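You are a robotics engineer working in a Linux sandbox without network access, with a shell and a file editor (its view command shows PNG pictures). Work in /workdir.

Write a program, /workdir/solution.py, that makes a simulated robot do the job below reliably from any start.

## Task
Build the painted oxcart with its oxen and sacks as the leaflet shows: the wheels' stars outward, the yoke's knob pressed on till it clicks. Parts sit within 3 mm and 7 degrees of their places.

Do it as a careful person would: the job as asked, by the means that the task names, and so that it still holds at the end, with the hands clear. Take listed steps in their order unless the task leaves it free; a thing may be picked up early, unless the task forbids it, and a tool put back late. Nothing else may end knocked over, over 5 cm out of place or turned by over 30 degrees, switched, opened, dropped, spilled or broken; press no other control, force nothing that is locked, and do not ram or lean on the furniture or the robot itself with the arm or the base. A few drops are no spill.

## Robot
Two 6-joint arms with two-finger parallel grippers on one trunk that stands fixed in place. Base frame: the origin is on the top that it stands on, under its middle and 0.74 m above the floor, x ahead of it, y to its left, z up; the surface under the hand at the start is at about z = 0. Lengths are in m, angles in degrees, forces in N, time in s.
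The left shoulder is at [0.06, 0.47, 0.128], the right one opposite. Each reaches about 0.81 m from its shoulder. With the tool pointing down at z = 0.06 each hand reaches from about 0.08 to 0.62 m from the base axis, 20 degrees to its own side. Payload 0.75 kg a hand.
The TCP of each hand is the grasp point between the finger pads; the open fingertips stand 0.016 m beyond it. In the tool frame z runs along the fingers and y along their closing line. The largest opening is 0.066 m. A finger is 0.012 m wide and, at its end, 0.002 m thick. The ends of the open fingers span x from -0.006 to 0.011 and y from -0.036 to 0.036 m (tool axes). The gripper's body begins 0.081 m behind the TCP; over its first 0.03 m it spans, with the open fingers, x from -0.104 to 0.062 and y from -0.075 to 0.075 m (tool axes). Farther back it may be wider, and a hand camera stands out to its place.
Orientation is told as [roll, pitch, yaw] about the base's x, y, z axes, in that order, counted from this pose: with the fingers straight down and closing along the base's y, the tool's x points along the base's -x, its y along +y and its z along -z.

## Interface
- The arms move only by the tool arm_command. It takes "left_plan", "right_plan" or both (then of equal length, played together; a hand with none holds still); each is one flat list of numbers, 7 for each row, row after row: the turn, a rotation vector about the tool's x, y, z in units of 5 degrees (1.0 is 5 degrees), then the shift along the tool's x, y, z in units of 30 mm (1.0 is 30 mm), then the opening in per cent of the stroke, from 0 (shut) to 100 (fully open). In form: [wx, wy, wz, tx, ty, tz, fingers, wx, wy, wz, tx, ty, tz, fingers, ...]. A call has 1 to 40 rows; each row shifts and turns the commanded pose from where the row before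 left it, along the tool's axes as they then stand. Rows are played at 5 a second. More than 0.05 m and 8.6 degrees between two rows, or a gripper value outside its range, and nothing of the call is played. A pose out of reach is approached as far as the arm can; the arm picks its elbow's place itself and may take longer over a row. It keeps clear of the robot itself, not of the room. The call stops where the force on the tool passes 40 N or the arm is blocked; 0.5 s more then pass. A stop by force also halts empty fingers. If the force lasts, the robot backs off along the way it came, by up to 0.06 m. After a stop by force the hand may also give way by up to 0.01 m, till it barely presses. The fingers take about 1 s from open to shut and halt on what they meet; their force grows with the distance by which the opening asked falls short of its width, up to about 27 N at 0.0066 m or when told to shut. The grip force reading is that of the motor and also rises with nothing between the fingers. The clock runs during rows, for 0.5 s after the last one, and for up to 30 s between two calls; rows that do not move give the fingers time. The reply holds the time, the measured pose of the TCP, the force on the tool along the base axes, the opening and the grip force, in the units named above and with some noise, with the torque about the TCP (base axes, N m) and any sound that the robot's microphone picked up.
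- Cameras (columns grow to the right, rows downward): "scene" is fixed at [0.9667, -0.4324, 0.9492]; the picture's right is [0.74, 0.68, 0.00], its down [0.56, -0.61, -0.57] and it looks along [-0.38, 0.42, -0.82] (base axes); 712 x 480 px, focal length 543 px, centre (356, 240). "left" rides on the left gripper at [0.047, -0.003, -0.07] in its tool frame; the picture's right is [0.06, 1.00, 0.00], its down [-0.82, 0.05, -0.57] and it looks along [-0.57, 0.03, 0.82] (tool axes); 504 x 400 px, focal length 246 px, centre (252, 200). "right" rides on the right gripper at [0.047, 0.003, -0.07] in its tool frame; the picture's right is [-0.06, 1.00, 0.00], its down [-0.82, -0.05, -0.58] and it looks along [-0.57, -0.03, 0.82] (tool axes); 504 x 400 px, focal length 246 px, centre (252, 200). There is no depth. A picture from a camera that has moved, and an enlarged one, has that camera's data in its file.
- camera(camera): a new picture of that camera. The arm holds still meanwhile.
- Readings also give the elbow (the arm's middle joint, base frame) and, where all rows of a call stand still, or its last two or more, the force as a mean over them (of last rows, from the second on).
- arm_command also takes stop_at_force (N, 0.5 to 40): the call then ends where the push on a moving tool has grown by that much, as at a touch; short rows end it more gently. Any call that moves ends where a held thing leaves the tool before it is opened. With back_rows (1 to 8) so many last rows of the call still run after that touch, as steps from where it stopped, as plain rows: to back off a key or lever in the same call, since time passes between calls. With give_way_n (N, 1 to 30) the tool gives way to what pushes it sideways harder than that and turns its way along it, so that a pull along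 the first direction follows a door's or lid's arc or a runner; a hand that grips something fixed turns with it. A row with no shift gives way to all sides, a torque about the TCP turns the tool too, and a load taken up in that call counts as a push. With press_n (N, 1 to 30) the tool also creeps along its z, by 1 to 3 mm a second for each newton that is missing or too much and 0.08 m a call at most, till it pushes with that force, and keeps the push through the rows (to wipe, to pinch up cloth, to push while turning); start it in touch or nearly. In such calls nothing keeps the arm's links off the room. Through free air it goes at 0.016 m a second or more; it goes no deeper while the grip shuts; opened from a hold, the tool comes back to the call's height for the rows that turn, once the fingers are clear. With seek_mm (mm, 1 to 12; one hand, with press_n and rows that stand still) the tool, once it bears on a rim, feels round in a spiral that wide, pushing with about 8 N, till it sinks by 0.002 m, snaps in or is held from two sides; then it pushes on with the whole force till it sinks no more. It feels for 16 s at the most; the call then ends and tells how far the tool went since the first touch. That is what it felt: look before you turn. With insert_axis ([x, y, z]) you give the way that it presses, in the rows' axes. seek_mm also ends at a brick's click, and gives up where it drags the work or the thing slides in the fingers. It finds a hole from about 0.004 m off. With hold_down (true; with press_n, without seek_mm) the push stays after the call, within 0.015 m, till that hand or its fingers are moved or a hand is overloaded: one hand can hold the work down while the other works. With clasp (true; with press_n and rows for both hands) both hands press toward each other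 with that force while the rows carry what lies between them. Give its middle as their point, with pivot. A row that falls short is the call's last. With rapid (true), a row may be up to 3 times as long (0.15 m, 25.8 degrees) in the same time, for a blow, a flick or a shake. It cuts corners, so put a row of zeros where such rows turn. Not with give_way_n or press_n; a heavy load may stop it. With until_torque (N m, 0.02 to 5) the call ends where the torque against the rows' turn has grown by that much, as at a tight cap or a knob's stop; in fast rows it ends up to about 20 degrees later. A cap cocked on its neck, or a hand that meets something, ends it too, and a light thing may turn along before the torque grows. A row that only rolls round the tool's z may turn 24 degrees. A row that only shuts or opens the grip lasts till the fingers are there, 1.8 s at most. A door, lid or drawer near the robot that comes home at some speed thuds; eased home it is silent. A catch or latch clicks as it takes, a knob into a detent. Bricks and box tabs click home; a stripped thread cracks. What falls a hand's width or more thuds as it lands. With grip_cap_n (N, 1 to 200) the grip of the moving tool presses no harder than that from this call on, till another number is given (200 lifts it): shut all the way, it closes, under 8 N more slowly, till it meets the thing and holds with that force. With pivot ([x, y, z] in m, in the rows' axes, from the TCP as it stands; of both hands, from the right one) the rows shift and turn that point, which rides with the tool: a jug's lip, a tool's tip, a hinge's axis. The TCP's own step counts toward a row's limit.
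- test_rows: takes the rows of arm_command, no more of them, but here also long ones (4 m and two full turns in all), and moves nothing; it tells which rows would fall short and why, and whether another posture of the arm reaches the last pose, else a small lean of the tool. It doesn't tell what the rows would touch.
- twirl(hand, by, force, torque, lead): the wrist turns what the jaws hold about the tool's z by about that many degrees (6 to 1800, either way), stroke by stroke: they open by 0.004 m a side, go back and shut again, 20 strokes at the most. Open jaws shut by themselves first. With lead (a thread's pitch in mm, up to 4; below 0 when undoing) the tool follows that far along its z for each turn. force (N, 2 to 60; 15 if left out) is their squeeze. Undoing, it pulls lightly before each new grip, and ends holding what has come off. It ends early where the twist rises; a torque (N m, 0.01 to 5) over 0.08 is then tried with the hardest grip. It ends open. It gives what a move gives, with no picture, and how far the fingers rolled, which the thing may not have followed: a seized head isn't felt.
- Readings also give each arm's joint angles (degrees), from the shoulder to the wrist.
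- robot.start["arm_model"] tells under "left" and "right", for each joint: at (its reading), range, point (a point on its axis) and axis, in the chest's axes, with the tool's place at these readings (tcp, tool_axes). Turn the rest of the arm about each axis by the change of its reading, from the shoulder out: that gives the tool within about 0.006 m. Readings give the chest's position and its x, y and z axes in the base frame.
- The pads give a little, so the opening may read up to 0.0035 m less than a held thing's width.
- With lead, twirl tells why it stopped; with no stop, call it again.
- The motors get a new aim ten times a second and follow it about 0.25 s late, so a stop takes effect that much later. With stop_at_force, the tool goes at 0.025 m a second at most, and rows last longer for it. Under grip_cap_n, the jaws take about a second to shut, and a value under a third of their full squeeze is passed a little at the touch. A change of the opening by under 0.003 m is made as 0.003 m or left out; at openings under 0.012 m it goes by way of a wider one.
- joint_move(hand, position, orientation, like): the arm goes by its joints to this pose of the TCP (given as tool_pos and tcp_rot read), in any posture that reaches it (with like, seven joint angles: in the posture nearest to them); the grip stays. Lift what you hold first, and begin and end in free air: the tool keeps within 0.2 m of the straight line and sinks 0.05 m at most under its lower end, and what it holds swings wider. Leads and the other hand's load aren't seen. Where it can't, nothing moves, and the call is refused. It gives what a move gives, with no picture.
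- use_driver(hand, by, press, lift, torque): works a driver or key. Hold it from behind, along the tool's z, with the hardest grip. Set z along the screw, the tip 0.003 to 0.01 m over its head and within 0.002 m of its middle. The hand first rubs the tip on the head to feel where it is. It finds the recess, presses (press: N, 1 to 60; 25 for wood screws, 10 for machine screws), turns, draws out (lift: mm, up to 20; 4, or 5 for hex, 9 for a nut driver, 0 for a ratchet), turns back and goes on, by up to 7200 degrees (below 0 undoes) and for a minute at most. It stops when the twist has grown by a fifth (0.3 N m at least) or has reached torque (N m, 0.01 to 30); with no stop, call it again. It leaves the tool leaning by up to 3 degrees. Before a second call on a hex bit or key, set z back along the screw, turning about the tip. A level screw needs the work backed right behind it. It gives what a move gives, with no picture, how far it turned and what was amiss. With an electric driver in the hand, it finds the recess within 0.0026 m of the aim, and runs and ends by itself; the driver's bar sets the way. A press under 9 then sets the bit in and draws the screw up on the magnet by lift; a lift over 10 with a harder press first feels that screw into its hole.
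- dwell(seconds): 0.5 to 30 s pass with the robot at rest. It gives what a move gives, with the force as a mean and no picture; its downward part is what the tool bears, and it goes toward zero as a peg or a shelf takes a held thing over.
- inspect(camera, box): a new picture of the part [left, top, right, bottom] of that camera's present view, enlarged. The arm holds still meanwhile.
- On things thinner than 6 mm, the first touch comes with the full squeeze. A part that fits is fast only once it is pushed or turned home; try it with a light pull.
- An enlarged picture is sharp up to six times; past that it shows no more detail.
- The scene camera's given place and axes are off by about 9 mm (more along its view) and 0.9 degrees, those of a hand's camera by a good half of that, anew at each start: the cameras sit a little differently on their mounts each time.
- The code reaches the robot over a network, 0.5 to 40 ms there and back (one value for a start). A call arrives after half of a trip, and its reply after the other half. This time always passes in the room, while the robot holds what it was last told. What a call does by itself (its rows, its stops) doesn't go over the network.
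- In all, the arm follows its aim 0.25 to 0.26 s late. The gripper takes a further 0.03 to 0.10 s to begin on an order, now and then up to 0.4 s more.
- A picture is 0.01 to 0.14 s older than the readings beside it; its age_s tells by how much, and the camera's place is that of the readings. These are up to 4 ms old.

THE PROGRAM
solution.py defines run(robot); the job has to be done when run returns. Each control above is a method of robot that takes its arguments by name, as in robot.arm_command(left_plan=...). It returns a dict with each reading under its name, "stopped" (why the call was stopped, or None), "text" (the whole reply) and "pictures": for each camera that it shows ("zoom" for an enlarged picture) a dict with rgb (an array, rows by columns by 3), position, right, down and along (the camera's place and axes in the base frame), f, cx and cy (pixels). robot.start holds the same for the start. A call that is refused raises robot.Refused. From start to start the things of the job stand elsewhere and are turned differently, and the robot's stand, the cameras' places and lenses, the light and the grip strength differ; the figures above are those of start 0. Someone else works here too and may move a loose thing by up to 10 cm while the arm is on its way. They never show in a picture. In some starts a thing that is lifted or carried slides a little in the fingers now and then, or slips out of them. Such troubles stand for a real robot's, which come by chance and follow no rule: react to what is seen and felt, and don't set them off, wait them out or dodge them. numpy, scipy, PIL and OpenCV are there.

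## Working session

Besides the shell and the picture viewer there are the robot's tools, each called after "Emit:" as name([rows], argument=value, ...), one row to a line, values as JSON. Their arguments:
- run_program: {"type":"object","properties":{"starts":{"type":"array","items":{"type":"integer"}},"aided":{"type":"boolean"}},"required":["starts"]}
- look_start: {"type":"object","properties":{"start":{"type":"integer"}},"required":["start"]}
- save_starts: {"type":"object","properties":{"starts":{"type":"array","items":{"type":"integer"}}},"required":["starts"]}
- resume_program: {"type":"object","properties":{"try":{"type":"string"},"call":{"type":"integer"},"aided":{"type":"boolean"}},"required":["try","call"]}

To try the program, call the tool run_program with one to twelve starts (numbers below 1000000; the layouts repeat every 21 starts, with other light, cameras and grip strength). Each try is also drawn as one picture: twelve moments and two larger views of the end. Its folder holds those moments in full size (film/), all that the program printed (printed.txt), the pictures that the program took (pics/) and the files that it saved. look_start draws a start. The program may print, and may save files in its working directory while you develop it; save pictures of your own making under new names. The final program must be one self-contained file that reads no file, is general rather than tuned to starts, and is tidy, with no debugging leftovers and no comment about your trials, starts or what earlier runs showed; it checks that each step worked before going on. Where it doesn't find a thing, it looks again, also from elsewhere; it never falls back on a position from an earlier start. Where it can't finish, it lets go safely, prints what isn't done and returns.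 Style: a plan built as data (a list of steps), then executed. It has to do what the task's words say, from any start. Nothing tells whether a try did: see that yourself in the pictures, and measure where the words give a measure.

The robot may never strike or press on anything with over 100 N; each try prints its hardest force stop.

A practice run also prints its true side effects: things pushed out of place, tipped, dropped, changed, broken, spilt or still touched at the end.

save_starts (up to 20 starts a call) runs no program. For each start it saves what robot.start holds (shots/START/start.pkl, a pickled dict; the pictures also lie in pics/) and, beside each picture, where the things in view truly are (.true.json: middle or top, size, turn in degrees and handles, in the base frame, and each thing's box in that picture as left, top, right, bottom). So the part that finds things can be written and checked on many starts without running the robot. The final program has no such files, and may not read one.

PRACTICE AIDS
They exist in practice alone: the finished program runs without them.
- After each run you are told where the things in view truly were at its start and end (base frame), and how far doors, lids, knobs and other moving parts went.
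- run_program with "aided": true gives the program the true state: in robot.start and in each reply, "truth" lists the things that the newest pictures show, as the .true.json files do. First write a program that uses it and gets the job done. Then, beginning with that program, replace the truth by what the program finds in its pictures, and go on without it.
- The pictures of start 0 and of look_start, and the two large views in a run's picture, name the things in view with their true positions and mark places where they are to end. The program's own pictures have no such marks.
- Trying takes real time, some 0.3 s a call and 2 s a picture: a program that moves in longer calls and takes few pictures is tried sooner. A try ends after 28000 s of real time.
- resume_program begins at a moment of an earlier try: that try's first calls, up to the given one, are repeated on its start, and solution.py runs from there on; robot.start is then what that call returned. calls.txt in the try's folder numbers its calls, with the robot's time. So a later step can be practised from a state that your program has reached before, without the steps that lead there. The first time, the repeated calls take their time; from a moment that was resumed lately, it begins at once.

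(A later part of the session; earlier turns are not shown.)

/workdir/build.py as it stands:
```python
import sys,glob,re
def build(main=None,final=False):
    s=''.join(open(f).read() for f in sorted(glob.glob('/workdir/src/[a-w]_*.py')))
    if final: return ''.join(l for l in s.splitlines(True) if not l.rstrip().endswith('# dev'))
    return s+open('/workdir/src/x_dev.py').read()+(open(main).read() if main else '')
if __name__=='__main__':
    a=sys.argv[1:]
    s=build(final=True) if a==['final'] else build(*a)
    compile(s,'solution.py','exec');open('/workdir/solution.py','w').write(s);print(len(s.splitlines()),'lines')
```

```bash
cd /workdir
cat src/k_run.py
```

```text
# ---------------------------------------------------------------- working through the plan

# How far from its place a part may seem to be: mm along and across its way, and degrees.
# An ox with one end on its pocket's rim leans by 4 degrees.
ALLOWED = {"sack": (4, 1.8, 6.5), **dict.fromkeys(OXEN, (2.6, 3, 3.2))}


class Builder:
    TRIES, SEARCHES = 30, 8

    def __init__(self, robot):
        self.shop = Workshop(robot)
        self.planner, self.arms = Planner(self.shop), list(self.shop.arms.values())
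        self.placed, self.pushes, self.troubled = {}, Counter(), False

    def open_steps(self):
        return [step for step in PLAN
                if step.name not in self.placed or self.placed[step.name].carrier is not self.shop.bed]

    def sits(self, step, part, slack=0.0):
        left, aside, angle = offset_from(self.shop, step, part)
        if part.kind == "knob":
            return perched(self.shop, step, part) and any(arm.clicked for arm in self.arms)
        along, across, lean = ALLOWED.get(part.kind, (2.6, 3, 6.5))
        return abs(left) < along * MM and aside < across * MM + slack and angle < lean * DEG

    def tick_off(self, step):
        """Count the step as done if a part of its kind sits in its place."""
        for part in self.shop.loose_parts():
            if part.kind == step.kind and self.sits(step, part):
                part.ride_on(self.shop.bed)
                part.local = step.place if part.kind in SNUG else part.local
                self.placed = {name: other for name, other in self.placed.items() if other is not part}
                self.placed[step.name], self.planner.tried, self.planner.detours = part, [], 0
                self.shop.vain_searches = 0
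                return True
        return False

    def slide(self, body, trouble):
        """Slide the body with the shut fingertips if that lessens the trouble, following it in the pictures."""
        push = self.planner.next_push(body, trouble) if self.pushes[body, len(self.placed)] < 5 else None
        if push is None:
            return False
        self.pushes[body, len(self.placed)] += 1
        shop, arm, stance, way, limit = self.shop, push.arm, push.stance, unit(push.by), trouble() + 2
        note("! push", body.kind, arm.hand, push.point / MM, push.by / MM, push.cost, stance.tool[:3, 2], stance.tool[:3, 1])  # dev
        arm.opening, touch = 0.0, Frame(inv(body.pose) @ stance.tool, body)
        shop.travel(arm, shifted(stance.tool, stance.way_out * STAND_OFF))
        shop.look(arm)
        start, goal, asked = touch.pose, carry(body.pose, push.point) + push.by, 0.0
        for share in (0.5, 0.2, 0):
            arm.glide(shifted(start, stance.way_out * STAND_OFF * share))
        arm.way_out, left = stance.way_out * STAND_OFF - way * 0.015, norm(push.by)
        while left > 2 * MM and asked < norm(push.by) - left + 0.05 and (body is shop.bed or trouble() < limit):
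            asked += min(0.01, left / 2 + MM)
            arm.glide(shifted(start, way * asked), 4 * MM, 0)
            if not shop.track(body, shop.overview(body)):
                raise Trouble(f"the {body.kind} can't be followed")
            before, left = left, (goal - carry(body.pose, push.point)) @ way
            note("  push", asked / MM, (arm.tool.pose[:3, 3] - start[:3, 3]) / MM, left / MM, twist_between(shop.homes[body], body.pose)[2:5] / TWIST_UNITS[2:5])  # dev
            if asked > 0.025 and before - left < MM and arm.force @ way < -18:
                note("! blocked")  # dev
                self.pushes[body, len(self.placed)] += 2
                break
        self.back_out(arm)
        return True

    def make_room(self):
        """Ease the leaflet back and out from under the arms, and draw the bed within easy reach."""
        bed, leaflet = self.shop.bed, self.shop.leaflet
        farthest = min(-0.033, self.shop.leaflet_shift()[:, 0].min())

        def leaflet_in_the_way():
            aside = max(abs(leaflet.middle[1]) - 0.03, 0)
            too_far = max(farthest - self.shop.leaflet_shift()[:, 0].min(), 0)
            return 2500 * too_far + 90 * leaflet.pose[0, 3] + 70 * aside + 100 * leaflet.pose[1, 0] ** 2

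        def bed_out_of_reach():
            far = max(bed.pose[0, 3] - 0.4, 0)
            return 120 * far + 800 * far ** 2 + (400 + 12000 * far) * bed.pose[1, 3] ** 2 + 40 * bed.pose[1, 0] ** 2

        return (self.slide(leaflet, leaflet_in_the_way) or any(map(self.widen_lane, self.shop.floors[1:]))
                or self.slide(bed, bed_out_of_reach))

    def widen_lane(self, tray):
        """Ease a tray that hems the bed in a little outward, with all that lies on it."""
        def hemming():
            too_far = max(gap_between(self.shop.homes[tray], tray.pose)[0] - 0.035, 0)
            return 2000 * too_far + 150 * max(0.28 - abs(tray.pose[1, 3]), 0)

        load = [part for part in self.shop.loose_parts() if floor_height(part.middle, [tray])]
        for part in load:
            part.ride_on(tray)
        try:
            return self.slide(tray, hemming)
        finally:
            for part in load:
                part.ride_on(None)

    def bring_bed_nearer(self, awkwardness):
        """Slide the bed to where the work is less awkward; a loaded one less readily, as the sacks creep."""
        return awkwardness() > (6 if "front sack" in self.placed else 4) and self.slide(self.shop.bed, awkwardness)

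    def put_leaflet_back(self):
        def out_of_place():
            return norm(self.shop.leaflet_shift()).max() / MM

        return out_of_place() > 44 and self.slide(self.shop.leaflet, out_of_place)

    def back_out(self, arm):
        by, arm.way_out = arm.way_out, None
        if by is not None:
            arm.relax()
            arm.glide(shifted(arm.tool.pose, by), 5 * MM, 0)

    def recover(self):
        """Get the hands out of the work, and look for what has fallen from them."""
        for arm in self.arms:
            if arm.held and not arm.holds_something():
                self.shop.lose(arm.held)
            self.back_out(arm)
        if self.shop.lost and self.shop.vain_searches < self.SEARCHES:
            self.shop.search()
        self.shop.review()

    def carry_out(self, move, step=None):
        """Take the move's part, or give it up if it is in the hand."""
        if move.arm is None:
            raise Trouble("there is no way to move the part")
        note("STEP", "PUT" if move.arm.held else "GET", step and step.name, "HAND" if move.receiver else "" if move.step is step else "STOP " + move.part.kind, move.arm.hand[0].upper(), move.cost, "z", move.put.tool[:3, 2], "x", move.put.tool[:3, 0])  # dev
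        self.planner.tried.append((move.put if move.arm.held else move.pick).tool)
        if not move.arm.held:
            for arm in self.arms:
                arm.clicked &= move.part.kind != "knob"
            Handling(self.shop, move).take()
            return True
        self.planner.detours += move.step is not step
        if move.receiver:
            Handling(self.shop, move).hand_over()
        elif move.step is step:
            self.set_in(move)
        else:
            Fitting(self.shop, move).set_in()
        return True

    def set_in(self, move):
        fitting = (Stabling if move.part.kind in OXEN else Fitting)(self.shop, move)
        fitting.set_in()
        if move.part.kind in PANELS and len(self.planner.tried) < 9 and fitting.wedges_stakes():
            fitting.take_out()
        elif not self.sits(move.step, move.part):
            self.measure(move.part, IN_HAND)

    def measure(self, part, doubt):
        """Have a good look at a part on the bed."""
        top, near = carry(part.pose, EZ * part.shape.points[:, 2].max()), self.planner.nearer_arm(part)
        for distance, arm in itertools.product((0.15, 0.22), (near, self.shop.other(near))):
            if self.shop.view(arm, top, distance):
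                return Handling(self.shop, Move(0, arm, part)).watch(doubt)

    def press_home(self, knob, step):
        planner = self.planner
        if self.bring_bed_nearer(lambda: min(planner.next_press(knob).cost, 30)):
            return True
        move = planner.next_press(knob)
        if move.arm is None:
            raise Trouble("the knob is out of reach")
        note("STEP PRESS knob", move.arm.hand, move.cost, move.arm.joints(move.pick.tool)[1] * 1000, "z", move.pick.tool[:3, 2])  # dev
        planner.tried.append(move.pick.tool)
        try:
            Pressing(self.shop, move).press()
        finally:
            if move.arm.clicked:
                knob.pose = self.shop.bed.pose @ step.place
        return True

    def advance(self, step):
        """Do the next thing that the step needs; returns whether there was one."""
        shop, planner, carrying = self.shop, self.planner, any(arm.held for arm in self.arms)
        if not carrying and self.open_steps()[:1] == [step]:
            shop.review()
            self.tick_off(step)
        if self.open_steps()[:1] != [step]:
            return False
        parts = planner.parts_for(self.open_steps())
        if not parts:
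            raise Trouble(f"no {step.kind} is to be seen")
        dump(f"at{DEV['calls']}", shop, self)  # dev
        if not carrying and parts[0].kind == step.kind:
            if step.kind == "knob" and perched(shop, step, parts[0]):
                return self.press_home(parts[0], step)
            if not self.placed and self.make_room():
                return True
            if planner.easiest_put(step, parts[0]).cost > 12 and (clearing := planner.clear_lane()).arm:
                return self.carry_out(clearing, step)
            if self.bring_bed_nearer(lambda: planner.easiest_put(step, parts[0]).cost):
                return True
        return self.carry_out(planner.next_move(step, parts), step)

    def empty_hands(self):
        return any(self.carry_out(self.planner.set_aside(arm.held)) for arm in self.arms if arm.held)

    def stand_back(self):
        self.shop.park(*self.arms)
        self.shop.review()

    def check_sacks(self):
        """Measure the sacks anew; one that has crept from its place counts as not done."""
        self.shop.review()
        for step in PLAN:
            sack = self.placed[step.name]
            if step.kind == "sack" and sack.carrier is self.shop.bed:
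                self.measure(sack, spread(1, 1, 1, 5, 5, 0.5))
                note("! sack", sack.local[:3, 3] / MM)  # dev
                if not self.sits(step, sack, 0.25 * MM):
                    sack.ride_on(None)

    def keep_at(self, name, action, *arguments):
        """Repeat an action till it has nothing more to do, recovering from troubles; returns whether it got there."""
        for _ in range(self.TRIES):
            try:
                if self.troubled:
                    self.recover()
                self.troubled = False
                if not action(*arguments):
                    return True
            except (Trouble, self.shop.robot.Refused) as trouble:
                note("TROUBLE", trouble)  # dev
                if DEV["tr"]: self.troubled = True; DEV["troubles"] = DEV.get("troubles", 0) + 1; assert DEV["troubles"] < 18; continue  # dev
                print(f"{name}: {trouble}")
                self.troubled = True
        return False

    def build(self):
        """Work through the plan; a step whose part has left its place is taken up again."""
        for _ in range(2 * len(PLAN)):
            if not self.open_steps():
                self.keep_at("last check", self.check_sacks)
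                self.keep_at("last check", self.stand_back)
            steps = self.open_steps()
            if not steps or not self.keep_at(steps[0].name, self.advance, steps[0]):
                return


def run(robot):
    builder = Builder(robot)
    if builder.keep_at("looking round", builder.shop.prepare):
        builder.build()
        builder.keep_at("letting go", builder.empty_hands)
        builder.keep_at("leaflet", builder.put_leaflet_back)
        builder.keep_at("standing back", builder.stand_back)
        if norm(builder.shop.leaflet_shift()).max() > 0.05:
            print("Not done: the leaflet isn't back in its place.")
    undone = [step.name for step in builder.open_steps()]
    print(f"Not done: {', '.join(undone)}." if undone else "The oxcart is built.")
```

```bash
cd /workdir; ./G 47 135 1790 1990 | cut -c1-260 | head -120
```

```text
[1790 1674] track leaflet [0.84 0.84 0.84] [0.02 0.04 0. ]
[1791 1674] ! push bed left [60. 88. 10.] [ 3.06 -24.81 0.01] 8.77 [ 0.37 -0.31 -0.87] [0.64 0.77 0. ]
[1794 1684] look180 left dtool [-0.11 0.33 0.06 -0.98 1.6 0.59] share 0.91 0.84
[1799 1689] push 10.0 [ 1.84 -6.89 -1.01] 25.02 [ 10.39 -56.15 12.02]
[1801 1690] track bed [0.54 0.79] [-1.16 0.22 -3.38]
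[1801 1690] push 20.0 [ 7.17 -11.37 -3.15] 20.4 [ 9.23 -55.93 8.64]
[1803 1692] track bed [0.35 0.78] [-1.68 0.33 -4.62]
[1803 1692] push 30.0 [ 10.78 -17.71 -2.2 ] 13.93 [ 7.55 -55.6 4.02]
[1805 1694] track bed [0.38 0.75] [-1.91 0.15 -5.67]
[1805 1694] push 37.96 [ 13.57 -25.57 -1.33] 6.08 [ 5.64 -55.45 -1.66]
[1807 1696] push 42.0 [ 14.52 -29.58 -1.33] 2.46 [ 4.75 -55.76 -4.3 ]
[1809 1697] push 44.23 [ 14.93 -30.12 -1.75] 1.25 [ 4.5 -55.82 -5.22]
[1816 1701] STEP GET yoke R 12.24 z [ 0.23 0.67 -0.71] x [-0.23 -0.67 -0.71]
[1821 1736] track right tray [0.67 0.67 0.67] [-0.01 0.04 0.05]
[1821 1736] look181 right dtool [ 0.19 -0.01 0.06 -0.53 -1.09 -1.31] share 0.0 0.76 yoke 0.90/0.97
[1826 1739] track right tray [0.69 0.69 0.69] [ 0.05 -0.13 0.09]
[1826 1739] look182 right dtool [ 0.04 0.09 0.03 0.15 0.44 -0.28] share 0.0 0.77 yoke 0.88/0.93
[1829 1743] grasp miss [-0.8 -0.49 -0.02] width 17.7 19.0
[1830 1744] lift [ 0.81 -0.51 8.43] []
[1831 1745] lift [-0.16 0.17 13.23] []
[1832 1746] lift [ 0.45 0.12 23.18] []
[1833 1747] lift [ 0.26 -0.25 35.2 ] []
[1836 1747] track right tray [0.68 0.68 0.68] [ 0.05 -0.04 0.08]
[1836 1747] catch up [ 19. 96. 76. 15. 76. -9. -22. -73. -94. -154. -76. -78. 53. 76. 78. 76.]
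[1836 1747] look183 right dtool [ 0.19 -0.14 -0.01 -0.34 0.25 -0.5 ] share 0.0 0.73 yoke 0.83/0.84
[1836 1747] in hand [ 4.93 -0.32 5.37 -0.56 0.02 -0.81]
[1836 1747] STEP PUT yoke STOP yoke R 18.38 z [ 0.68 -0.16 -0.71] x [-0.69 0.15 -0.7 ]
[1840 1762] catch up [ 120. 100. 82. 58. 81. 48. -35. -50. -114. -78. -116. -125. 77. 80. 83. 82.]
[1840 1762] look184 right dtool [ 0.11 -0.48 -0.32 1.09 0.01 1.06] share 0.97 0.75 yoke 0.40/0.94
[1843 1767] feed 13.81 [-0.84 -0.16 0. ] [0.28 0.28 0.01]
[1844 1768] feed 5.42 [ 0.46 -0.61 0. ] [-0.1 0.19 -0.09]
[1847 1768] catch up [121. 103. 87. 54. 81. -3. -56. -52. -81. -72. -93. -64. 80. 85. 72. 88.]
[1847 1768] look185 right dtool [ 0.06 0.01 0. -0.3 -0.42 -0.14] share 0.83 0.75 yoke 0.41/0.95
[1848 1771] feed 3.3 [ 0.28 0.04 -0. ] [-0.26 -0.13 -0.3 ]
[1849 1772] feed 0.49 [ 0.1 -0.2 0. ] [0.03 0.05 0.06]
[1852 1772] catch up [ 121. 100. 85. 54. 82. 12. -70. -40. -78. -64. -91. -106. 53. 80. 24. 84.]
[1852 1772] look186 right dtool [ 0.04 0.02 -0.04 0.3 0.3 0.26] share 0.82 0.75 yoke 0.38/0.94
[1852 1772] try 1 0.9 [ 0.62 0.14 -0. ] [ 0.42 -0.94 -0.28] in hand [ 0.35 -1.79 0.33 -0.62 -0.09 0.06]
[1860 1779] catch up [ 204. 173. 152. 155. 148. -98. -99. -180. -137. -191. -162. 158. 153. -68. 147. -30.]
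[1860 1779] look187 right dtool [-0.12 -0.08 0.02 0.13 -0.2 -0.22] share 0.96 0.75 yoke 0.47/0.95
[1860 1779] left at [ 0.3 -0.59 0.02 0.14 0.31 0.26]
[1864 1779] track leaflet [0.79 0.79 0.79] [ 0.02 0.02 -0.09]
[1864 1779] STEP GET yoke R 13.52 z [ 0.23 0.67 -0.71] x [-0.23 -0.67 -0.71]
[1868 1806] catch up [ 207. 180. 158. 159. 158. -92. -109. -187. -153. -183. -172. 165. 151. -45. 158. 159.]
[1868 1806] look188 right dtool [-0.14 0.17 0.12 -0.01 0.06 -0.59] share 0.97 0.75 yoke 0.58/0.95
[1873 1811] catch up [ 183. 152. 126. 126. 126. -142. -100. -155. -151. -170. -137. 135. 128. -56. 125. 136.]
[1873 1811] look189 right dtool [-0.02 0.01 0.03 -0.39 -0.01 0.36] share 0.88 0.76 yoke 0.56/0.95
[1876 1817] grasp miss [ 0.19 -0.42 -0.11] width 17.7 19.0
[1877 1818] lift [-0.03 -1.25 6.75] []
[1878 1819] lift [ 0.18 0.53 14.23] []
[1879 1820] lift [ 0.2 1.42 22.8 ] []
[1880 1821] lift [-0.22 0.56 35.63] []
[1883 1821] catch up [ 24. 101. 88. 89. 86. 50. -97. -14. -127. -72. -127. -139. 46. 85. 87. 89.]
[1883 1821] look190 right dtool [-0.08 0.04 0.09 0.09 0.22 -0.18] share 0.96 0.78 yoke 0.44/0.94
[1883 1821] in hand [ 3.21 -0.09 3.93 0.67 -0.03 -0.68]
[1883 1821] STEP PUT yoke STOP yoke R 17.98 z [-0.18 0.68 -0.71] x [ 0.19 -0.68 -0.71]
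[1888 1844] track right tray [0.69 0.69 0.69] [ 0. -0.07 0.1 ]
[1888 1844] catch up [ 22. 75. 60. 50. 61. -32. -25. -56. -54. -51. -45. -94. -15. 60. 60. 60.]
[1888 1844] look191 right dtool [-0.14 -0.22 -0.37 -0.66 -0.32 0.78] share 0.74 0.69 yoke 0.79/0.83
[1890 1849] feed 12.71 [ 1.71 -0.34 -0. ] [-0.15 -0.09 -0.3 ]
[1891 1850] feed 5.96 [ 0.32 -0.29 -0. ] [ 0. 0.03 -0.1 ]
[1894 1850] track right tray [0.68 0.68 0.68] [ 0.01 -0.07 0.07]
[1894 1850] look192 right dtool [-0.15 -0.02 -0.01 -0.11 -0.02 -0.43] share 0.76 0.71 yoke 0.71/0.81
[1895 1852] feed 3.36 [ 0.36 -0.39 -0. ] [ 0.07 -0.4 0.04]
[1896 1853] feed 1.25 [-0.23 0.13 0. ] [-0.2 0.31 -0.45]
[1897 1854] feed -0.26 [-0.37 -0.12 0. ] [-0.02 -0.06 0.13]
[1900 1854] track right tray [0.68 0.68 0.68] [ 0.01 -0.01 0.06]
[1900 1854] look193 right dtool [-0.05 0.01 0. 0.17 -0.01 0.16] share 0.73 0.71 yoke 0.74/0.83
[1900 1854] try 1 -0.16 [ 0.02 -0.14 0. ] [-0. -0.11 0.29] in hand [ 2.87 0.29 1.6 0.78 -0.07 2.65]
[1908 1860] track right tray [0.69 0.69 0.69] [-0.01 0.01 0.09]
[1908 1860] look194 right dtool [ 0.09 -0.08 -0.02 -0.12 -0.39 0.39] share 0.73 0.7 yoke 0.89/0.89
[1908 1860] left at [ 0.32 -0.51 0.34 -0.52 -0.07 -0.21]
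[1912 1860] track right tray [0.69 0.69 0.69] [ 0.03 -0.05 0.07]
[1912 1860] track leaflet [0.75 0.75 0.75] [0.01 0.04 0. ]
[1912 1860] STEP GET yoke R 14.49 z [ 0.23 0.67 -0.71] x [-0.23 -0.67 -0.71]
[1916 1880] look195 right dtool [ 0.01 0.04 0.08 -0.29 0.12 -0.06] share 0.74 0.62 yoke 0.94/0.88
[1921 1883] track right tray [0.68 0.68 0.68] [ 0.01 -0.05 0.07]
[1921 1883] look196 right dtool [ 0.02 -0.02 -0.12 -0.21 0.05 -0.23] share 0.68 0.68 yoke 0.91/0.88
[1924 1887] grasp miss [ 0.18 0.06 -0.58] width 17.7 19.0
[1925 1888] lift [-1.35 0.27 7.66] []
[1926 1889] lift [ 0.97 -1.25 14.11] []
[1927 1890] lift [ 0.5 -0.8 21.94] []
[1928 1891] lift [ 0.06 1.15 34.68] []
[1931 1891] track right tray [0.67 0.67 0.67] [-0.03 0.15 0.21]
[1931 1891] catch up [ 17. 87. 71. -9. 72. -26. -14. -46. -54. -61. -54. -86. -12. 71. 71. 71.]
[1931 1891] look197 right dtool [-0. -0.02 0.05 0.46 -0.1 0.11] share 0.75 0.68 yoke 0.78/0.92
[1931 1891] in hand [ 3.8 -0.12 3.75 0.39 -0.05 -1.21]
[1931 1891] STEP PUT yoke STOP yoke R 19.8 z [-0.68 0.18 -0.71] x [ 0.69 -0.18 -0.71]
[1935 1911] catch up [ 24. 41. 29. -16. 32. -42. -39. -59. -41. -62. -59. -65. -9. 28. 30. 30.]
[1935 1911] look198 right dtool [0. 0. 0. 0. 0. 0.] share 0.0 0.8 yoke 0.84/0.00
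[1937 1915] feed 12.95 [ 2.31 0.57 -0. ] [ 0.13 -0.18 0. ]
[1938 1916] feed 6.84 [ 0.96 0.71 -0. ] [ 0.06 -0.26 -0.01]
[1941 1916] look199 right dtool [0. 0. 0. 0. 0. 0.] share 0.0 0.79 yoke 0.78/0.00
[1942 1918] feed 3.87 [-0.11 -0. 0. ] [ 0.03 -0.24 0.06]
[1943 1919] feed 2.38 [ 0.81 -0.17 -0. ] [-0.07 -0.36 0.12]
[1944 1920] feed 1.59 [ 0.26 -0.48 0. ] [-0.12 0.09 0.28]
[1945 1920] feed -0.32 [ 0.27 -1.2 0. ] [0.15 0.02 0.09]
[1948 1920] look200 right dtool [0. 0. 0. 0. 0. 0.] share 0.0 0.8 yoke 0.82/0.00
[1948 1920] try 1 -0.29 [ 0.35 -1.23 0. ] [ 0.19 -0.11 0.09] in hand [1.57 0.02 1.91 0.6 0.13 0.55]
[1956 1927] look201 right dtool [-0.01 0.01 0. -0.12 -0.14 -0.1 ] share 0.0 0.79 yoke 0.84/0.00
[1956 1927] left at [ 0.01 -0.49 -0.15 0.23 -1.46 -0.04]
[1960 1927] track leaflet [0.81 0.78 0.79] [ 0. -0.02 0.02]
[1960 1927] STEP GET yoke R 14.07 z [ 0.23 0.67 -0.71] x [-0.23 -0.67 -0.71]
[1964 1948] look202 right dtool [ 0. -0. -0. 0. 0.02 -0.05] share 0.0 0.8 yoke 0.89/0.00
[1969 1951] look203 right dtool [-0. 0. -0. 0.01 -0. 0.1 ] share 0.0 0.81 yoke 0.89/0.00
[1972 1955] grasp miss [-0.7 -0.58 -0.02] width 17.7 19.0
[1973 1956] lift [-0.99 0.66 6.3 ] []
[1974 1957] lift [-0.67 0.3 13.6 ] []
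[1975 1958] lift [ 0.32 -0.15 22.41] []
[1976 1959] lift [ 0.42 -0.56 35.21] []
[1979 1959] catch up [ 12. 37. 27. -13. 19. -37. -42. -56. -46. -61. -46. -52. -22. 25. 27. 27.]
[1979 1959] look204 right dtool [0. 0. 0. 0. 0. 0.] share 0.0 0.81 yoke 0.81/0.00
[1979 1959] in hand [ 4.61 -0.13 5.2 -0.74 0.18 -0.48]
[1979 1959] STEP PUT yoke STOP yoke R 21.56 z [-0.42 0.57 -0.71] x [ 0.43 -0.56 -0.71]
[1983 1974] look205 right dtool [-0.21 0.25 0.27 0.36 0.7 0.59] share 0.55 0.78 yoke 0.83/0.90
[1984 1976] feed 14.7 [ 0.58 0.74 -0. ] [ 0.23 -0.22 0.15]
[1985 1977] feed 7.4 [-0.7 0.61 0. ] [0.17 0.26 0.09]
[1988 1977] look206 right dtool [ 0.04 -0.02 -0.02 -0.11 -0.01 -0.31] share 0.77 0.8 yoke 0.77/0.83
[1989 1978] feed 2.91 [-0.1 1.13 -0. ] [-0.02 0.13 0.03]
[1990 1979] feed 2.69 [-0.1 -0.41 0. ] [-0.11 0.07 -0.09]
```

```bash
cd /workdir; cat src/i_move.py
```

```text
# ---------------------------------------------------------------- choosing the next move

# A move takes a part in one stance and gives it up in another: where a step says, or to the move of the other hand.
Move = namedtuple("Move", "cost arm part grip width pick put step receiver", defaults=(None,) * 8)
Push = namedtuple("Push", "cost arm body stance point by", defaults=(None,) * 5)
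DETOUR, HANDOVER = 3.0, 6.0
ASKEW = {**dict.fromkeys(OXEN, [(turn, 0) for turn in (-10, 10, -20, 20)]),
         **dict.fromkeys(RACKED, [(0, -3.5), (0, 3.5)]), "yoke": [(0, -5), (0, 5)]}
FIRM_RESTS = {"linchpin": (1,), "stake": (1,), "side": (1,), "gate": (1,), "knob": (0, 1)}
# What can be slid with the shut fingertips: the middle and the radius of its footing, and the points (mm)
# to push it at, each with the way to push and the ways that the fingers should point.
Slide = namedtuple("Slide", "middle radius touches")
Touch = namedtuple("Touch", "point way pointing", defaults=([-EZ],))
SLIDES = {
    "leaflet": Slide(-0.08 * EX, 0.2, [
        *(Touch((-14, y, 28), -EX) for y in range(-180, 181, 45)),
        *(Touch((x, s * 212, -30 - 1.7 * x), unit([ahead, -s, 0]), [-1.1 * EX, -0.62 * s * EY])
          for x in (-65, -90, -105) for s in BOTH for ahead in (0, 0.25, -0.12))]),
    "bed": Slide(-0.015 * EX, 0.128, [
        *(Touch((x, s * 88, 10), -s * EY) for x in (-142, -75, -15, 60, 140) for s in BOTH),
        *(Touch((AXLE_X + e * 6, s * 72, AXLE_Z - 11), -e * EX) for e in BOTH for s in BOTH),
        *(Touch((-6, s * 30, 78), -EX) for s in BOTH), Touch((POLE_PIN_X - 5, 0, 94), EX)]),
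    **{hand + " tray": Slide(np.array([0.085, -0.035 * s, 0]), 0.12,
                             [Touch((105, -y * s, 19), s * EY) for y in (3.4, 63.4)]) for hand, s in SIDE.items()}}


def cheapest(moves):
    return min([Move(np.inf), *moves], key=lambda move: move.cost)


def slid(body, point, by):
    """Where a body ends when a fingertip carries this point of it along."""
    slide, place = SLIDES[body.kind], body.pose
    for _ in range(5):
        middle, lever = carry(place, slide.middle), place[:3, :3] @ (point - slide.middle) * [1, 1, 0]
        turn = np.cross(lever, by / 5) / (slide.radius ** 2 + lever @ lever)
        place = pose(middle + by / 5 - np.cross(turn, lever), rot(turn)) @ pose(-middle) @ place
    return place


def few_best(found, count):
    return sorted(found, key=lambda number: found[number].cost)[:count]


def few_of_each_hold(found, tools):
    holds = defaultdict(list)
    for number in few_best(found, None):
        holds[tuple(carry(tools[number], PINCH).round(4))].append(number)
    return [number for numbers in holds.values() for number in numbers[:16:4]]


def well_apart(a, b):
    """Whether two hands could work at these tool poses without meeting."""
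    gaps = norm(carry_all(a, PINCH - np.outer((0, 0.09, 0.2), EZ)) - carry_all(b, PINCH - np.outer((0, 0.09, 0.2), EZ)))
    return (gaps > (0.018, 0.115, 0.22)).all(-1)


class Planner:
    """Works out which arm takes which part by which grip, and how to change grip where no one grip will do."""

    def __init__(self, shop):
        self.shop, self.arms = shop, list(shop.arms.values())
        # Tool poses that the present step has been tried from, and its detours; other ways come to be preferred.
        self.tried, self.detours = [], 0

    def lead_of(self, step):
        return self.shop.bed.pose[:3, :3] @ step.way * -(step.depth + step.lead)

    def staleness(self, tool):
        return 3 * sum(np.exp(-np.sum(((tool - other)[:3] / [0.8, 0.8, 0.8, 0.03]) ** 2)) for other in self.tried)

    def options(self, part, grips, places, gaps, lead, askew=()):
        """For each arm, its stances for the part at these places, with one of these gaps between part and open jaws."""
        (tools, widths, costs), others = grips, self.shop.around(part)
        bodies, found = others + [Body(part.kind, places[0])], {arm: {} for arm in self.arms}
        slack = 2.5 * MM * any(arm.held is part and len(tools) == 1 for arm in self.arms)
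        for arm, gap in itertools.product(self.arms, gaps):
            openings = np.minimum(widths + 2 * gap, STROKE)
            reachable = stances(arm, places, tools, openings, lead, bodies, askew, slack)
            if not reachable:
                continue
            numbers, standing_at = list(reachable), np.array([stance.tool for stance in reachable.values()])
            shut = [room_for(shift_all(standing_at, lead * share), widths[numbers], others, 2)
                    for share in np.linspace(0, 1, 5)]
            half_shut = room_for(standing_at, (widths + openings)[numbers] / 2, others, 2)
            for (n, stance), room in zip(reachable.items(), np.min([*shut, half_shut], 0)):
                if room + slack > -1.5 * MM:
                    tightness = (max(3 * MM - room, 0) / (2 * MM)) ** 2
                    cost = stance.cost + costs[n] + self.staleness(stance.tool) + tightness
                    found[arm][n] = cheapest([stance._replace(cost=cost), found[arm].get(n, Move(np.inf))])
        return found

    def picks(self, part, place):
        places, gaps, askew = twins(part.kind, place), [1], ASKEW.get(part.kind, ())
        if part.kind == "wheel" and place[2, 2] < -0.7:
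            gaps, askew = [1.5], [(0, s * lean) for s in BOTH for lean in (15, 22, 30)]
        if part.kind in OXEN and place[2, 2] > 0.9:
            places, gaps = landings(part.kind, place), [2, 3]
        return self.options(part, grips_for(part.kind), places, PICK_GAP * np.array(gaps), LIFT * EZ, askew)

    def puts(self, part, grips, step):
        places = landings(part.kind, self.shop.bed.pose @ step.place, np.sign(step.place[1, 3] * step.depth))
        gaps = RELEASE_GAP * np.array([1] if part.kind not in OXEN else [1, 2, 3.3] if step.depth else [3.3])
        return self.options(part, grips, places, gaps, self.lead_of(step))

    def beginnings(self, part):
        """The grips that a part can be taken by, with their stances; of a held part, the one that it is in."""
        for arm in self.arms:
            if arm.held is part:
                grips = inv(part.local)[None], np.array([arm.width + MM]), np.zeros(1)
                return grips, {arm: {0: Stance(0, None, 0, None)}}
        return grips_for(part.kind), self.picks(part, part.pose)

    @staticmethod
    def paired(part, grips, picks, puts, step):
        return cheapest(Move(picks[arm][n].cost + puts[arm][n].cost - grips[2][n], arm, part, grips[0][n], grips[1][n],
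                             picks[arm][n], puts[arm][n], step)
                        for arm in picks for n in picks[arm].keys() & puts[arm].keys())

    def free_places(self, part, keep_clear):
        """Poses in which the part would rest firmly, well away from everything else."""
        spots = np.array(list(itertools.product(np.arange(0.3, 0.6, 0.03), np.arange(-0.45, 0.5, 0.025), [0.03])))
        others, places = self.shop.around(part) + keep_clear, []
        for rest, turn in rest_rotations(part.kind, 20):
            if rest not in FIRM_RESTS.get(part.kind, (0,)):
                continue
            bottom = (part.shape.points @ turn[2]).min()
            foot = np.unique((part.shape.skin(6 * MM) @ turn.T / 0.01 * [1, 1, 0]).round(), axis=0)
            foot = np.unique((foot[:, None] + box(-1, 1, -1, 1, 0, 0)).reshape(-1, 3), axis=0) * 0.01 + spots[:, None]
            levels = floor_height(foot, self.shop.floors)
            foot[..., 2] = levels + 3 * MM
            room = clearance(np.array([foot + EZ * z for z in (0, 0.02, 0.045, 0.07)]), others, 2 * MM).min((0, 2))
            places += [pose((*spot[:2], level.max() - bottom), turn)
                       for spot, level, free in zip(spots, levels, room) if free > MM and np.ptp(level) < MM]
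        return np.array(places).reshape(-1, 4, 4)

    def by_way_of_table(self, part, grips, picks, puts=None):
        """The move to a free place from which the part can be taken on to one of the puts, or just out of the way."""
        bed = self.shop.bed.pose
        places = self.free_places(part, [] if puts else [Body("work space", bed)])
        turns, drop = twins(part.kind, pose(), 12), (2.5 if part.carrier else 1) * MM * (part.shape.radius < 0.04)

        def least(tools, options):
            return np.min([np.full(len(places), np.inf)] + [
                strain(arm, places[:, None] @ (turns @ tools[n])).min(1) + found[n].cost
                for arm, found in options.items() for n in few_best(found, 30)], 0)

        middles, crowding = carry_all(places, part.shape.middle[None])[:, 0], np.zeros(len(places))
        for other in self.shop.loose_parts() if not puts else []:
            crowding += 3 * np.exp(-(norm(middles - other.middle) / (0.05 + part.shape.radius)) ** 4)
        bounds = crowding + least(grips[0], picks) + (least(grips_for(part.kind)[0], puts) if puts else 0)
        best = Move(np.inf)
        for k in np.argsort(bounds)[:150:3]:
            if bounds[k] + 1 >= best.cost:
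                break
            stop = Step("a free place", part.kind, inv(bed) @ shifted(places[k], EZ * drop), -EZ, 0, 25 * MM)
            move = self.paired(part, grips, picks, self.puts(part, grips, stop), stop)
            if move.arm and puts:
                onward = self.paired(part, grips_for(part.kind), self.picks(part, places[k]), puts, None)
                move = move._replace(cost=move.cost + onward.cost)
            best = cheapest([best, move._replace(cost=move.cost + crowding[k])])
        return best._replace(cost=best.cost + DETOUR)

    def by_way_of_other_hand(self, part, grips, picks, puts):
        """The move that passes the part to the other hand, which sets it in or passes it back in a better grip."""
        (tools, widths, costs), turns = grips_for(part.kind), twins(part.kind, pose(), 8)
        attitudes = Rotation.random(600, random_state=len(self.tried)).as_matrix()
        meetings = np.array([pose((0.44, 0, 0.28), attitude) for attitude in attitudes])
        aloft, moves = pose(EZ), []
        for giver in [arm for arm in picks if picks[arm]]:
            taker, onward = self.shop.other(giver), np.full(len(tools), np.inf)
            for n in few_best(puts[giver], 20):
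                beside = well_apart(turns[:, None] @ tools[n], tools).any(0) & (widths == widths[n])
                onward[beside] = np.minimum(onward, puts[giver][n].cost + costs + HANDOVER + 2)[beside]
            for n, stance in puts[taker].items():
                onward[n] = min(onward[n], stance.cost)
            numbers = np.repeat(np.flatnonzero(np.isfinite(onward)), len(turns))
            seconds = np.tile(turns, (len(numbers) // len(turns), 1, 1)) @ tools[numbers]
            openings = np.minimum(widths[numbers] + 2 * PICK_GAP, STROKE)
            for n in few_of_each_hold(picks[giver], grips[0]):
                grip, width = grips[0][n], grips[1][n]
                opening = min(width + 2 * RELEASE_GAP, STROKE)
                hand = [Body(kind, aloft @ grip @ pose(EY * side * opening / 2)) for kind, side in GRIPPER]
                rows = np.flatnonzero(well_apart(grip, seconds))
                rows = rows[np.argsort(onward[numbers[rows]], kind="stable")[:1200]]
                room = np.min([room_for(aloft @ seconds[rows] @ pose(-EZ * back), openings[rows], hand, 3)
                               for back in (0, 0.025, 0.07)], 0)
                rows, room = rows[room > 3 * MM][:300], room[room > 3 * MM][:300]
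                if not len(rows):
                    continue
                totals = (strain(giver, meetings @ grip)[:, None] + strain(taker, meetings[:, None] @ seconds[rows])
                          + onward[numbers[rows]] + (np.maximum(10 * MM - room, 0) / (4 * MM)) ** 2)
                for m in np.argsort(totals.min(1))[:30]:
                    k = rows[totals[m].argmin()]
                    both = meetings[m] @ np.array([grip, seconds[k]])
                    if room_for(both, STROKE, self.shop.around(part), 4, 0.04).min() > 0.025:
                        give, take = (Stance(0, tool, wide, -1.7 * tool[:3, 2])
                                      for tool, wide in zip(both, (opening, openings[k])))
                        receiver = Move(0, taker, part, seconds[k], widths[numbers[k]], take)
                        moves.append(Move(picks[giver][n].cost + totals[m].min() + HANDOVER, giver, part, grip, width,
                                          picks[giver][n], give, None, receiver))
                        break
        return cheapest(moves)

    def in_the_way(self, step):
        """The part that is in a hand, or else those that lie where the step's part has to pass, the nearest first."""
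        goal, lead = self.shop.bed.pose @ step.place, self.lead_of(step)
        sweep = [Body(step.kind, shifted(goal, lead * share + EZ)) for share in np.linspace(0, 1, 6)]
        return [arm.held for arm in self.arms if arm.held] or [
            part for part in sorted(self.shop.loose_parts(), key=lambda part: gap_between(part.pose, goal)[0])
            if clearance(carry(part.pose, part.shape.skin(5 * MM)) + EZ, sweep, 6 * MM).min() < 5 * MM]

    def clear_lane(self):
        """The move that takes away a part lying close beside the bed, so that the bed can slide."""
        bed = self.shop.bed
        return cheapest(self.set_aside(part) for part in self.shop.loose_parts()
                        if bed.shape.clearance(carry(inv(bed.pose) @ part.pose, part.shape.points), 0.03).min() < 0.025)

    def nearer_arm(self, part):
        return min(self.arms, key=lambda arm: norm(arm.shoulder - part.middle))

    def parts_for(self, steps):
        """The parts to choose from for the first step, so that the later ones are left parts on their side."""
        parts = [part for part in self.shop.loose_parts() if part.kind == steps[0].kind]
        goals = [(self.shop.bed.pose @ step.place)[:3, 3] for step in steps if step.kind == steps[0].kind]
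        order = min(itertools.permutations(parts), key=lambda order: sum(
            norm(goal - self.nearer_arm(part).shoulder) ** 8 for goal, part in zip(goals, order)))
        return self.in_the_way(steps[0])[:1] or [
            part for part in parts if self.nearer_arm(part) is self.nearer_arm(order[0])]

    def set_aside(self, part, resting=None):
        """The move toward laying the part down in a free place, which the resting arm is not to do."""
        grips, picks = self.beginnings(part)
        move = self.by_way_of_table(part, grips, {arm: picks[arm] for arm in picks if arm is not resting})
        if move.arm:
            return move
        places = self.free_places(part, [Body("work space", self.shop.bed.pose)])
        puts = self.options(part, grips_for(part.kind), places[::1 + len(places) // 30], [RELEASE_GAP], LIFT * EZ)
        return self.by_way_of_other_hand(part, grips, picks, {**puts, resting: {}})

    def next_move(self, step, parts):
        if parts[0].kind != step.kind:
            return self.set_aside(parts[0])
        choices = [(part, *self.beginnings(part)) for part in parts]
        neighbours = [part for part in self.shop.loose_parts() if part not in parts]
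        if neighbours and not any(any(picks.values()) for _, _, picks in choices):
            nearest = min(neighbours, key=lambda part: norm(part.middle - parts[0].middle) - part.shape.radius)
            return self.set_aside(nearest)
        best = cheapest(self.paired(part, grips, picks, self.puts(part, grips, step), step)
                        for part, grips, picks in choices)
        for detour, price in ((self.by_way_of_table, DETOUR), (self.by_way_of_other_hand, HANDOVER)):
            for part, grips, picks in choices:
                if best.cost > price + 3:
                    move = detour(part, grips, picks, self.puts(part, grips_for(part.kind), step))
                    best = cheapest([best, move._replace(cost=move.cost + self.detours * price / DETOUR)])
        if not best.arm:
            best = self.set_aside(parts[0], self.shop.other(self.easiest_put(step, parts[0]).arm))
        return best if best.arm else self.set_aside(parts[0])

    def easiest_put(self, step, part):
        """The easiest way to set the part in from above, whatever its grip."""
        puts, goal = self.puts(part, grips_for(part.kind), step), Body(part.kind, step.place, self.shop.bed)
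        nearest = self.nearer_arm(goal)
        out_of_reach = Move(20 + 100 * max(norm(goal.middle - nearest.shoulder) - 0.6, 0), nearest)
        return cheapest([out_of_reach] + [
            Move(max(2, stance.cost) + HANDOVER * (arm is not self.nearer_arm(part)), arm)
            for arm in puts for stance in puts[arm].values() if stance.tool[2, 2] < -0.33])

    def next_press(self, part):
        """The move that lays a flat of the fingers on top of the part, as level as the arm allows."""
        above = carry(part.pose, EZ * (part.shape.points[:, 2].max() + 3 * MM))
        ways = list(itertools.product(FLATS, (0, -5, 5, -10, 10), range(0, 360, 5)))
        tools = np.array([pose(above, rot(EZ * heading * DEG) @ rot(EY * slope * DEG) @ DOWN) @ inv(flat)
                          for (flat, _), slope, heading in ways])
        openings = np.array([opening for (_, opening), _, _ in ways])
        others, moves = self.shop.around(part), []
        for arm in self.arms:
            for n, stance in stances(arm, pose()[None], tools, openings, LIFT * EZ, others).items():
                (flat, _), slope, _ = ways[n]
                cost = stance.cost + (slope / 7) ** 2 + self.staleness(stance.tool)
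                moves.append(Move(cost, arm, part, flat, pick=stance))
        return cheapest(moves)

    def next_push(self, body, trouble):
        """The push that lessens trouble() the most, if one is worth it."""
        things, now, best = self.shop.things, body.pose, Push(trouble() - 1)
        standing_by = [other for other in things if body not in other.chain()]
        hull = np.vstack([carry(inv(now) @ other.pose, other.shape.skin(0.012))
                          for other in self.shop.around(*standing_by)])
        hull[:, 2] = np.maximum(hull[:, 2], 8 * MM)
        # The leaflet may be brushed as long as it hasn't gone far back.
        leeway = 0.011 if self.shop.leaflet_shift()[:, 0].min() > -0.035 else 0.007
        leeways = [leeway if other is self.shop.leaflet else 0.005 for other in standing_by]

        def squeeze(place):
            """Grows as the body comes near other things."""
            room = np.array([other.shape.clearance(carry(inv(other.pose) @ place, hull), 0.012).min()
                             for other in standing_by])
            return np.sum(((0.012 - room) / leeways) ** 4)

        at_first = squeeze(now)
        for point, way, pointing in SLIDES[body.kind].touches:
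            point, way = np.array(point) * MM, now[:3, :3] @ way
            tools = inv(now) @ pointing_at(carry(now, point) - way * 0.013, TIP, (0, 90, 180, 270))
            tools = tools[(tools[:, :3, 2] @ np.transpose(pointing) > 0.25).all(1)]
            found = {arm: list(stances(arm, now[None], tools, np.zeros(len(tools)), way * 0.02, things).values())
                     for arm in self.arms}
            for distance in (0.012, 0.025, 0.033, 0.04, 0.05, 0.06, 0.075, 0.09):
                after = slid(body, point, way * distance)
                tighter = max(squeeze(after) - at_first, 0)
                if tighter > 4 or gap_between(now, after)[1] > 14 * DEG:
                    break
                body.pose = after
                cost = trouble() + 15 * distance + tighter
                for arm in [arm for arm in found if found[arm] and cost < best.cost]:
                    ends = np.array([shifted(stance.tool, way * distance) for stance in found[arm]])
                    costs = cost + 0.2 * (strain(arm, ends) + [stance.cost for stance in found[arm]])
                    costs[(room_for(ends, 0, things, 2) < MM) | (elbow_room(arm, ends, things) < 0)] = np.inf
                    push = Push(costs.min(), arm, body, found[arm][costs.argmin()], point, way * distance)
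                    best = cheapest([best, push])
                body.pose = now
        return best if best.arm else None
```

```bash
cd /workdir; cat tmp/t16.py; cat L.py; ls runs/047_start135 | grep -E '^at' | sort -t t -k2 -n | tr '\n' ' '; ./G 47 135 1780 2600 'STEP|push' | cut -c1-160
```

```text
from L import *
sys.path.insert(0,'tmp');from t9 import summ
for f in sys.argv[1:]:
    shop,b=load(f);P=b.planner;s=b.open_steps()[0];parts=P.parts_for(b.open_steps());p=parts[0]
    print(f,s.name,shop.bed.pose[:3,3],round(yaw_of(shop.bed.pose)/DEG),'leaflet',shop.leaflet.pose[:2,3],round(yaw_of(shop.leaflet.pose)/DEG))
    g=grips_for(p.kind);summ(P.puts(p,g,s),g,'put')
    for a in P.arms:
        if a.held:
            g1,_=P.beginnings(p);summ(P.puts(p,g1,s),g1,'held put')
            T=landings(p.kind,shop.bed.pose@s.place,np.sign(s.place[1,3]*s.depth))@g1[0][0];st=strain(a,T,2.5*MM);ok=np.isfinite(st)
            print('width',a.width,'pinch',carry(g1[0][0],PINCH)/MM,'strain',st[ok],'\nspan',a.joints(T)[1].min(),'links',elbow_room(a,T[ok],shop.around(p)) if ok.any() else '')
            if ok.any():
                for w in (g1[1][0],g1[1][0]+8*MM):print(' room others',room_for(T[ok],w,shop.around(p))/MM)
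                print(' room self',room_for(T[ok],w,[Body(p.kind,shop.bed.pose@s.place)])/MM)
import os;os.environ['OMP_NUM_THREADS']=os.environ['OPENBLAS_NUM_THREADS']='1'
import sys;sys.path.insert(0,'/workdir')
from dev import save,sheet,glob,json,loadpic
from build import build
open('/workdir/tmp/_all.py','w').write(build());exec(compile(build(),'/workdir/tmp/_all.py','exec'))
def R(n,s):return glob.glob(f'/workdir/runs/{int(n):03d}_*start{s}')[0]
def lookpic(run,k,which=(0,1,2,3),h=400):
    shop,arm,P,marks,parts,tr=load(f'{run}/look{int(k):03d}.pkl')
    o=[overlay(P[i],shop.things+arm.fingers,shop.in_sight()) for i in which if i<len(P)]
    return [i[40:440,104:608] if i.shape[0]==480 else i for i in o]
def wire(p,bodies,g=.55):
    im=(255*(p.rgb/255.)**g).astype(np.uint8)
    for b in bodies:
        for e in b.shape.edges:
            u=p.project(carry(b.pose,e[:6].reshape(2,3)))[0].round().astype(int);cv2.line(im,tuple(u[0].tolist()),tuple(u[1].tolist()),(0,255,255),1)
    return im
class Fake:
    def __init__(s,n):s.start=pickle.load(open(f'/workdir/shots/{n}/start.pkl','rb'))
    def camera(s,camera):return s.start
    def inspect(s,camera,box):
        p=dict(s.start['pictures'][camera]);h,w=p['rgb'].shape[:2];k=w/(box[2]-box[0])
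        p.update(rgb=cv2.warpAffine(np.asarray(p['rgb']),np.array([[k,0,(.5-box[0])*k-.5],[0,k,(.5-box[1])*k-.5]]),(w,h),flags=cv2.INTER_CUBIC),f=p['f']*k,cx=(p['cx']-box[0])*k,cy=(p['cy']-box[1])*k)
        q=shrunk(Picture(p,None),1.5/k);p.update(rgb=q.rgb,f=q.f,cx=q.centre[0]+.5,cy=q.centre[1]+.5);return {'pictures':{'zoom':p}}
def picfile(run,call):
    n=[int(l.split()[0]) for l in open(run+'/calls.txt') if l.split()[-1] in('camera','inspect')]
    fs=sorted([f for f in glob.glob(run+'/pics/*.png') if '/000_' not in f],key=lambda f:int(f.split('/')[-1].split('_')[0]))
    assert len(n)==len(fs),(len(n),len(fs));return loadpic(fs[n.index(call)])
def votes(P,b,bodies,k=2,box=None,g=.6):
    im=cv2.resize((255*(P.rgb/255.)**g).astype(np.uint8),None,fx=k,fy=k,interpolation=cv2.INTER_CUBIC)
    s=outline(P,b,bodies)
    if s is not None and len(s[0])>2:
        off,sure=find_edges(P,*s,1.5*MM);u,d=P.project(s[0]);noise=np.hypot(.5,.15*MM*P.f/d)
        for p,o,su,n in zip(((u+.5)*k-.5).round().astype(int),off,sure,noise):
            cv2.circle(im,tuple(p.tolist()),1,(0,255,0) if su>.1 and abs(o)<3*n else (255,0,255) if su>.1 else (0,0,255),-1)
    if box:
        c=np.clip(P.project(b.middle)[0]*k,box,np.array(im.shape[1::-1])-box).astype(int);im=im[c[1]-box:c[1]+box,c[0]-box:c[0]+box]
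    return im
at133.pkl at164.pkl at187.pkl at218.pkl at246.pkl at292.pkl at321.pkl at374.pkl at397.pkl at460.pkl at483.pkl at534.pkl at566.pkl at609.pkl at641.pkl at684.pkl at716.pkl at760.pkl at792.pkl at836.pkl at868.pkl at928.pkl at958.pkl at1019.pkl at1047.pkl at1082.pkl at1103.pkl at1126.pkl at1179.pkl at1208.pkl at1264.pkl at1287.pkl at1333.pkl at1356.pkl at1402.pkl at1422.pkl at1454.pkl at1473.pkl at1543.pkl at1563.pkl at1596.pkl at1615.pkl at1671.pkl at1703.pkl at1723.pkl at1791.pkl at1816.pkl at1836.pkl at1864.pkl at1883.pkl at1912.pkl at1931.pkl at1960.pkl at1979.pkl at2008.pkl at2027.pkl at2060.pkl at2079.pkl at2108.pkl at2128.pkl at2160.pkl at2180.pkl at2210.pkl at2229.pkl at2260.pkl at2279.pkl at2311.pkl at2331.pkl at2360.pkl at2379.pkl at2409.pkl at2429.pkl at2461.pkl at2480.pkl at2510.pkl [1791 1674] ! push bed left [60. 88. 10.] [ 3.06 -24.81 0.01] 8.77 [ 0.37 -0.31 -0.87] [0.64 0.77 0. ]
[1799 1689] push 10.0 [ 1.84 -6.89 -1.01] 25.02 [ 10.39 -56.15 12.02]
[1801 1690] push 20.0 [ 7.17 -11.37 -3.15] 20.4 [ 9.23 -55.93 8.64]
[1803 1692] push 30.0 [ 10.78 -17.71 -2.2 ] 13.93 [ 7.55 -55.6 4.02]
[1805 1694] push 37.96 [ 13.57 -25.57 -1.33] 6.08 [ 5.64 -55.45 -1.66]
[1807 1696] push 42.0 [ 14.52 -29.58 -1.33] 2.46 [ 4.75 -55.76 -4.3 ]
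[1809 1697] push 44.23 [ 14.93 -30.12 -1.75] 1.25 [ 4.5 -55.82 -5.22]
[1816 1701] STEP GET yoke R 12.24 z [ 0.23 0.67 -0.71] x [-0.23 -0.67 -0.71]
[1836 1747] STEP PUT yoke STOP yoke R 18.38 z [ 0.68 -0.16 -0.71] x [-0.69 0.15 -0.7 ]
[1864 1779] STEP GET yoke R 13.52 z [ 0.23 0.67 -0.71] x [-0.23 -0.67 -0.71]
[1883 1821] STEP PUT yoke STOP yoke R 17.98 z [-0.18 0.68 -0.71] x [ 0.19 -0.68 -0.71]
[1912 1860] STEP GET yoke R 14.49 z [ 0.23 0.67 -0.71] x [-0.23 -0.67 -0.71]
[1931 1891] STEP PUT yoke STOP yoke R 19.8 z [-0.68 0.18 -0.71] x [ 0.69 -0.18 -0.71]
[1960 1927] STEP GET yoke R 14.07 z [ 0.23 0.67 -0.71] x [-0.23 -0.67 -0.71]
[1979 1959] STEP PUT yoke STOP yoke R 21.56 z [-0.42 0.57 -0.71] x [ 0.43 -0.56 -0.71]
[2008 1987] STEP GET yoke R 15.31 z [ 0.23 0.67 -0.71] x [-0.23 -0.67 -0.71]
[2027 2022] STEP PUT yoke STOP yoke R 21.49 z [-0.05 -0.71 -0.7 ] x [ 0.06 0.7 -0.71]
[2060 2066] STEP GET yoke R 13.86 z [ 0.23 0.67 -0.71] x [-0.23 -0.67 -0.71]
[2079 2100] STEP PUT yoke STOP yoke R 22.87 z [-0.07 -0.71 -0.7 ] x [ 0.05 0.7 -0.71]
[2108 2127] STEP GET yoke R 13.18 z [ 0.23 0.67 -0.71] x [-0.23 -0.67 -0.71]
[2128 2164] STEP PUT yoke STOP yoke R 24.25 z [-0.41 0.58 -0.71] x [ 0.42 -0.57 -0.71]
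[2160 2208] STEP GET yoke R 13.76 z [ 0.23 0.67 -0.71] x [-0.23 -0.67 -0.71]
[2180 2247] STEP PUT yoke STOP yoke R 22.61 z [-0.06 -0.7 -0.71] x [ 0.06 0.71 -0.7 ]
[2210 2287] STEP GET yoke R 13.17 z [ 0.23 0.67 -0.71] x [-0.23 -0.67 -0.71]
[2229 2320] STEP PUT yoke STOP yoke R 25.64 z [-0.18 0.68 -0.71] x [ 0.18 -0.68 -0.71]
[2260 2361] STEP GET yoke R 13.67 z [ 0.23 0.67 -0.71] x [-0.23 -0.67 -0.71]
[2279 2399] STEP PUT yoke STOP yoke R 27.84 z [-0.2 0.68 -0.71] x [ 0.21 -0.67 -0.71]
[2311 2434] STEP GET yoke R 13.92 z [ 0.23 0.67 -0.71] x [-0.23 -0.67 -0.71]
[2331 2469] STEP PUT yoke STOP yoke R 28.79 z [-0.06 -0.7 -0.71] x [ 0.07 0.71 -0.7 ]
[2360 2510] STEP GET yoke R 13.64 z [ 0.23 0.67 -0.71] x [-0.23 -0.67 -0.71]
[2379 2548] STEP PUT yoke STOP yoke R 29.8 z [ 0.7 0.08 -0.71] x [-0.7 -0.08 -0.71]
[2409 2582] STEP GET yoke R 11.19 z [ 0.23 0.67 -0.71] x [-0.23 -0.67 -0.71]
[2429 2626] STEP PUT yoke STOP yoke R 30.85 z [-0.07 -0.71 -0.71] x [ 0.05 0.7 -0.71]
[2461 2668] STEP GET yoke R 13.58 z [ 0.23 0.67 -0.71] x [-0.23 -0.67 -0.71]
[2480 2703] STEP PUT yoke STOP yoke R 33.74 z [ 0.59 -0.4 -0.7 ] x [-0.59 0.38 -0.71]
[2510 2732] STEP GET yoke R 13.89 z [ 0.23 0.67 -0.71] x [-0.23 -0.67 -0.71]
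[2530 2776] STEP PUT None STOP yoke R 6.85 z [ 0.3 0.64 -0.71] x [-0.3 -0.64 -0.71]
[2554 2800] ! push leaflet right [-105. -212. 148.5] [-13.24 73.82 -0.02] 47.67 [-0.5 0.42 -0.75] [-0.58 0.49 0.66]
[2562 2814] push 10.0 [-1.43 10.53 0.22] 75.15 [ 2.85 -43.35 -70.2 ]
[2564 2815] push 20.0 [-2.11 19.28 0.44] 68.17 [ 2.76 -43.94 -63.41]
[2566 2816] push 30.0 [-4.35 29.28 0.83] 57.8 [ 2.66 -44.97 -53.29]
[2568 2818] push 40.0 [-5.78 39.23 0.99] 47.76 [ 2.58 -45.82 -43.43]
[2570 2819] push 50.0 [-7.06 49.12 1.46] 37.85 [ 2.48 -46.52 -33.73]
[2572 2820] push 60.0 [-8.32 58.69 1.71] 28.13 [ 2.37 -47.17 -24.21]
[2574 2822] push 70.0 [-10.96 68.68 1.47] 17.8 [ 2.21 -48.22 -14.28]
[2576 2823] push 79.9 [-13.01 78.95 1.54] 7.21 [ 2.11 -49.17 -3.92]
[2578 2824] push 84.5 [-12.64 82.16 0.48] 4.17 [ 2.08 -49.28 -0.93]
[2580 2825] push 87.59 [-13.34 84.16 0.28] 2.16 [ 2.05 -49.53 1.01]
[2582 2826] push 89.67 [-13.08 86.93 0.73] -0.63 [ 2.05 -49.68 3.81]
```

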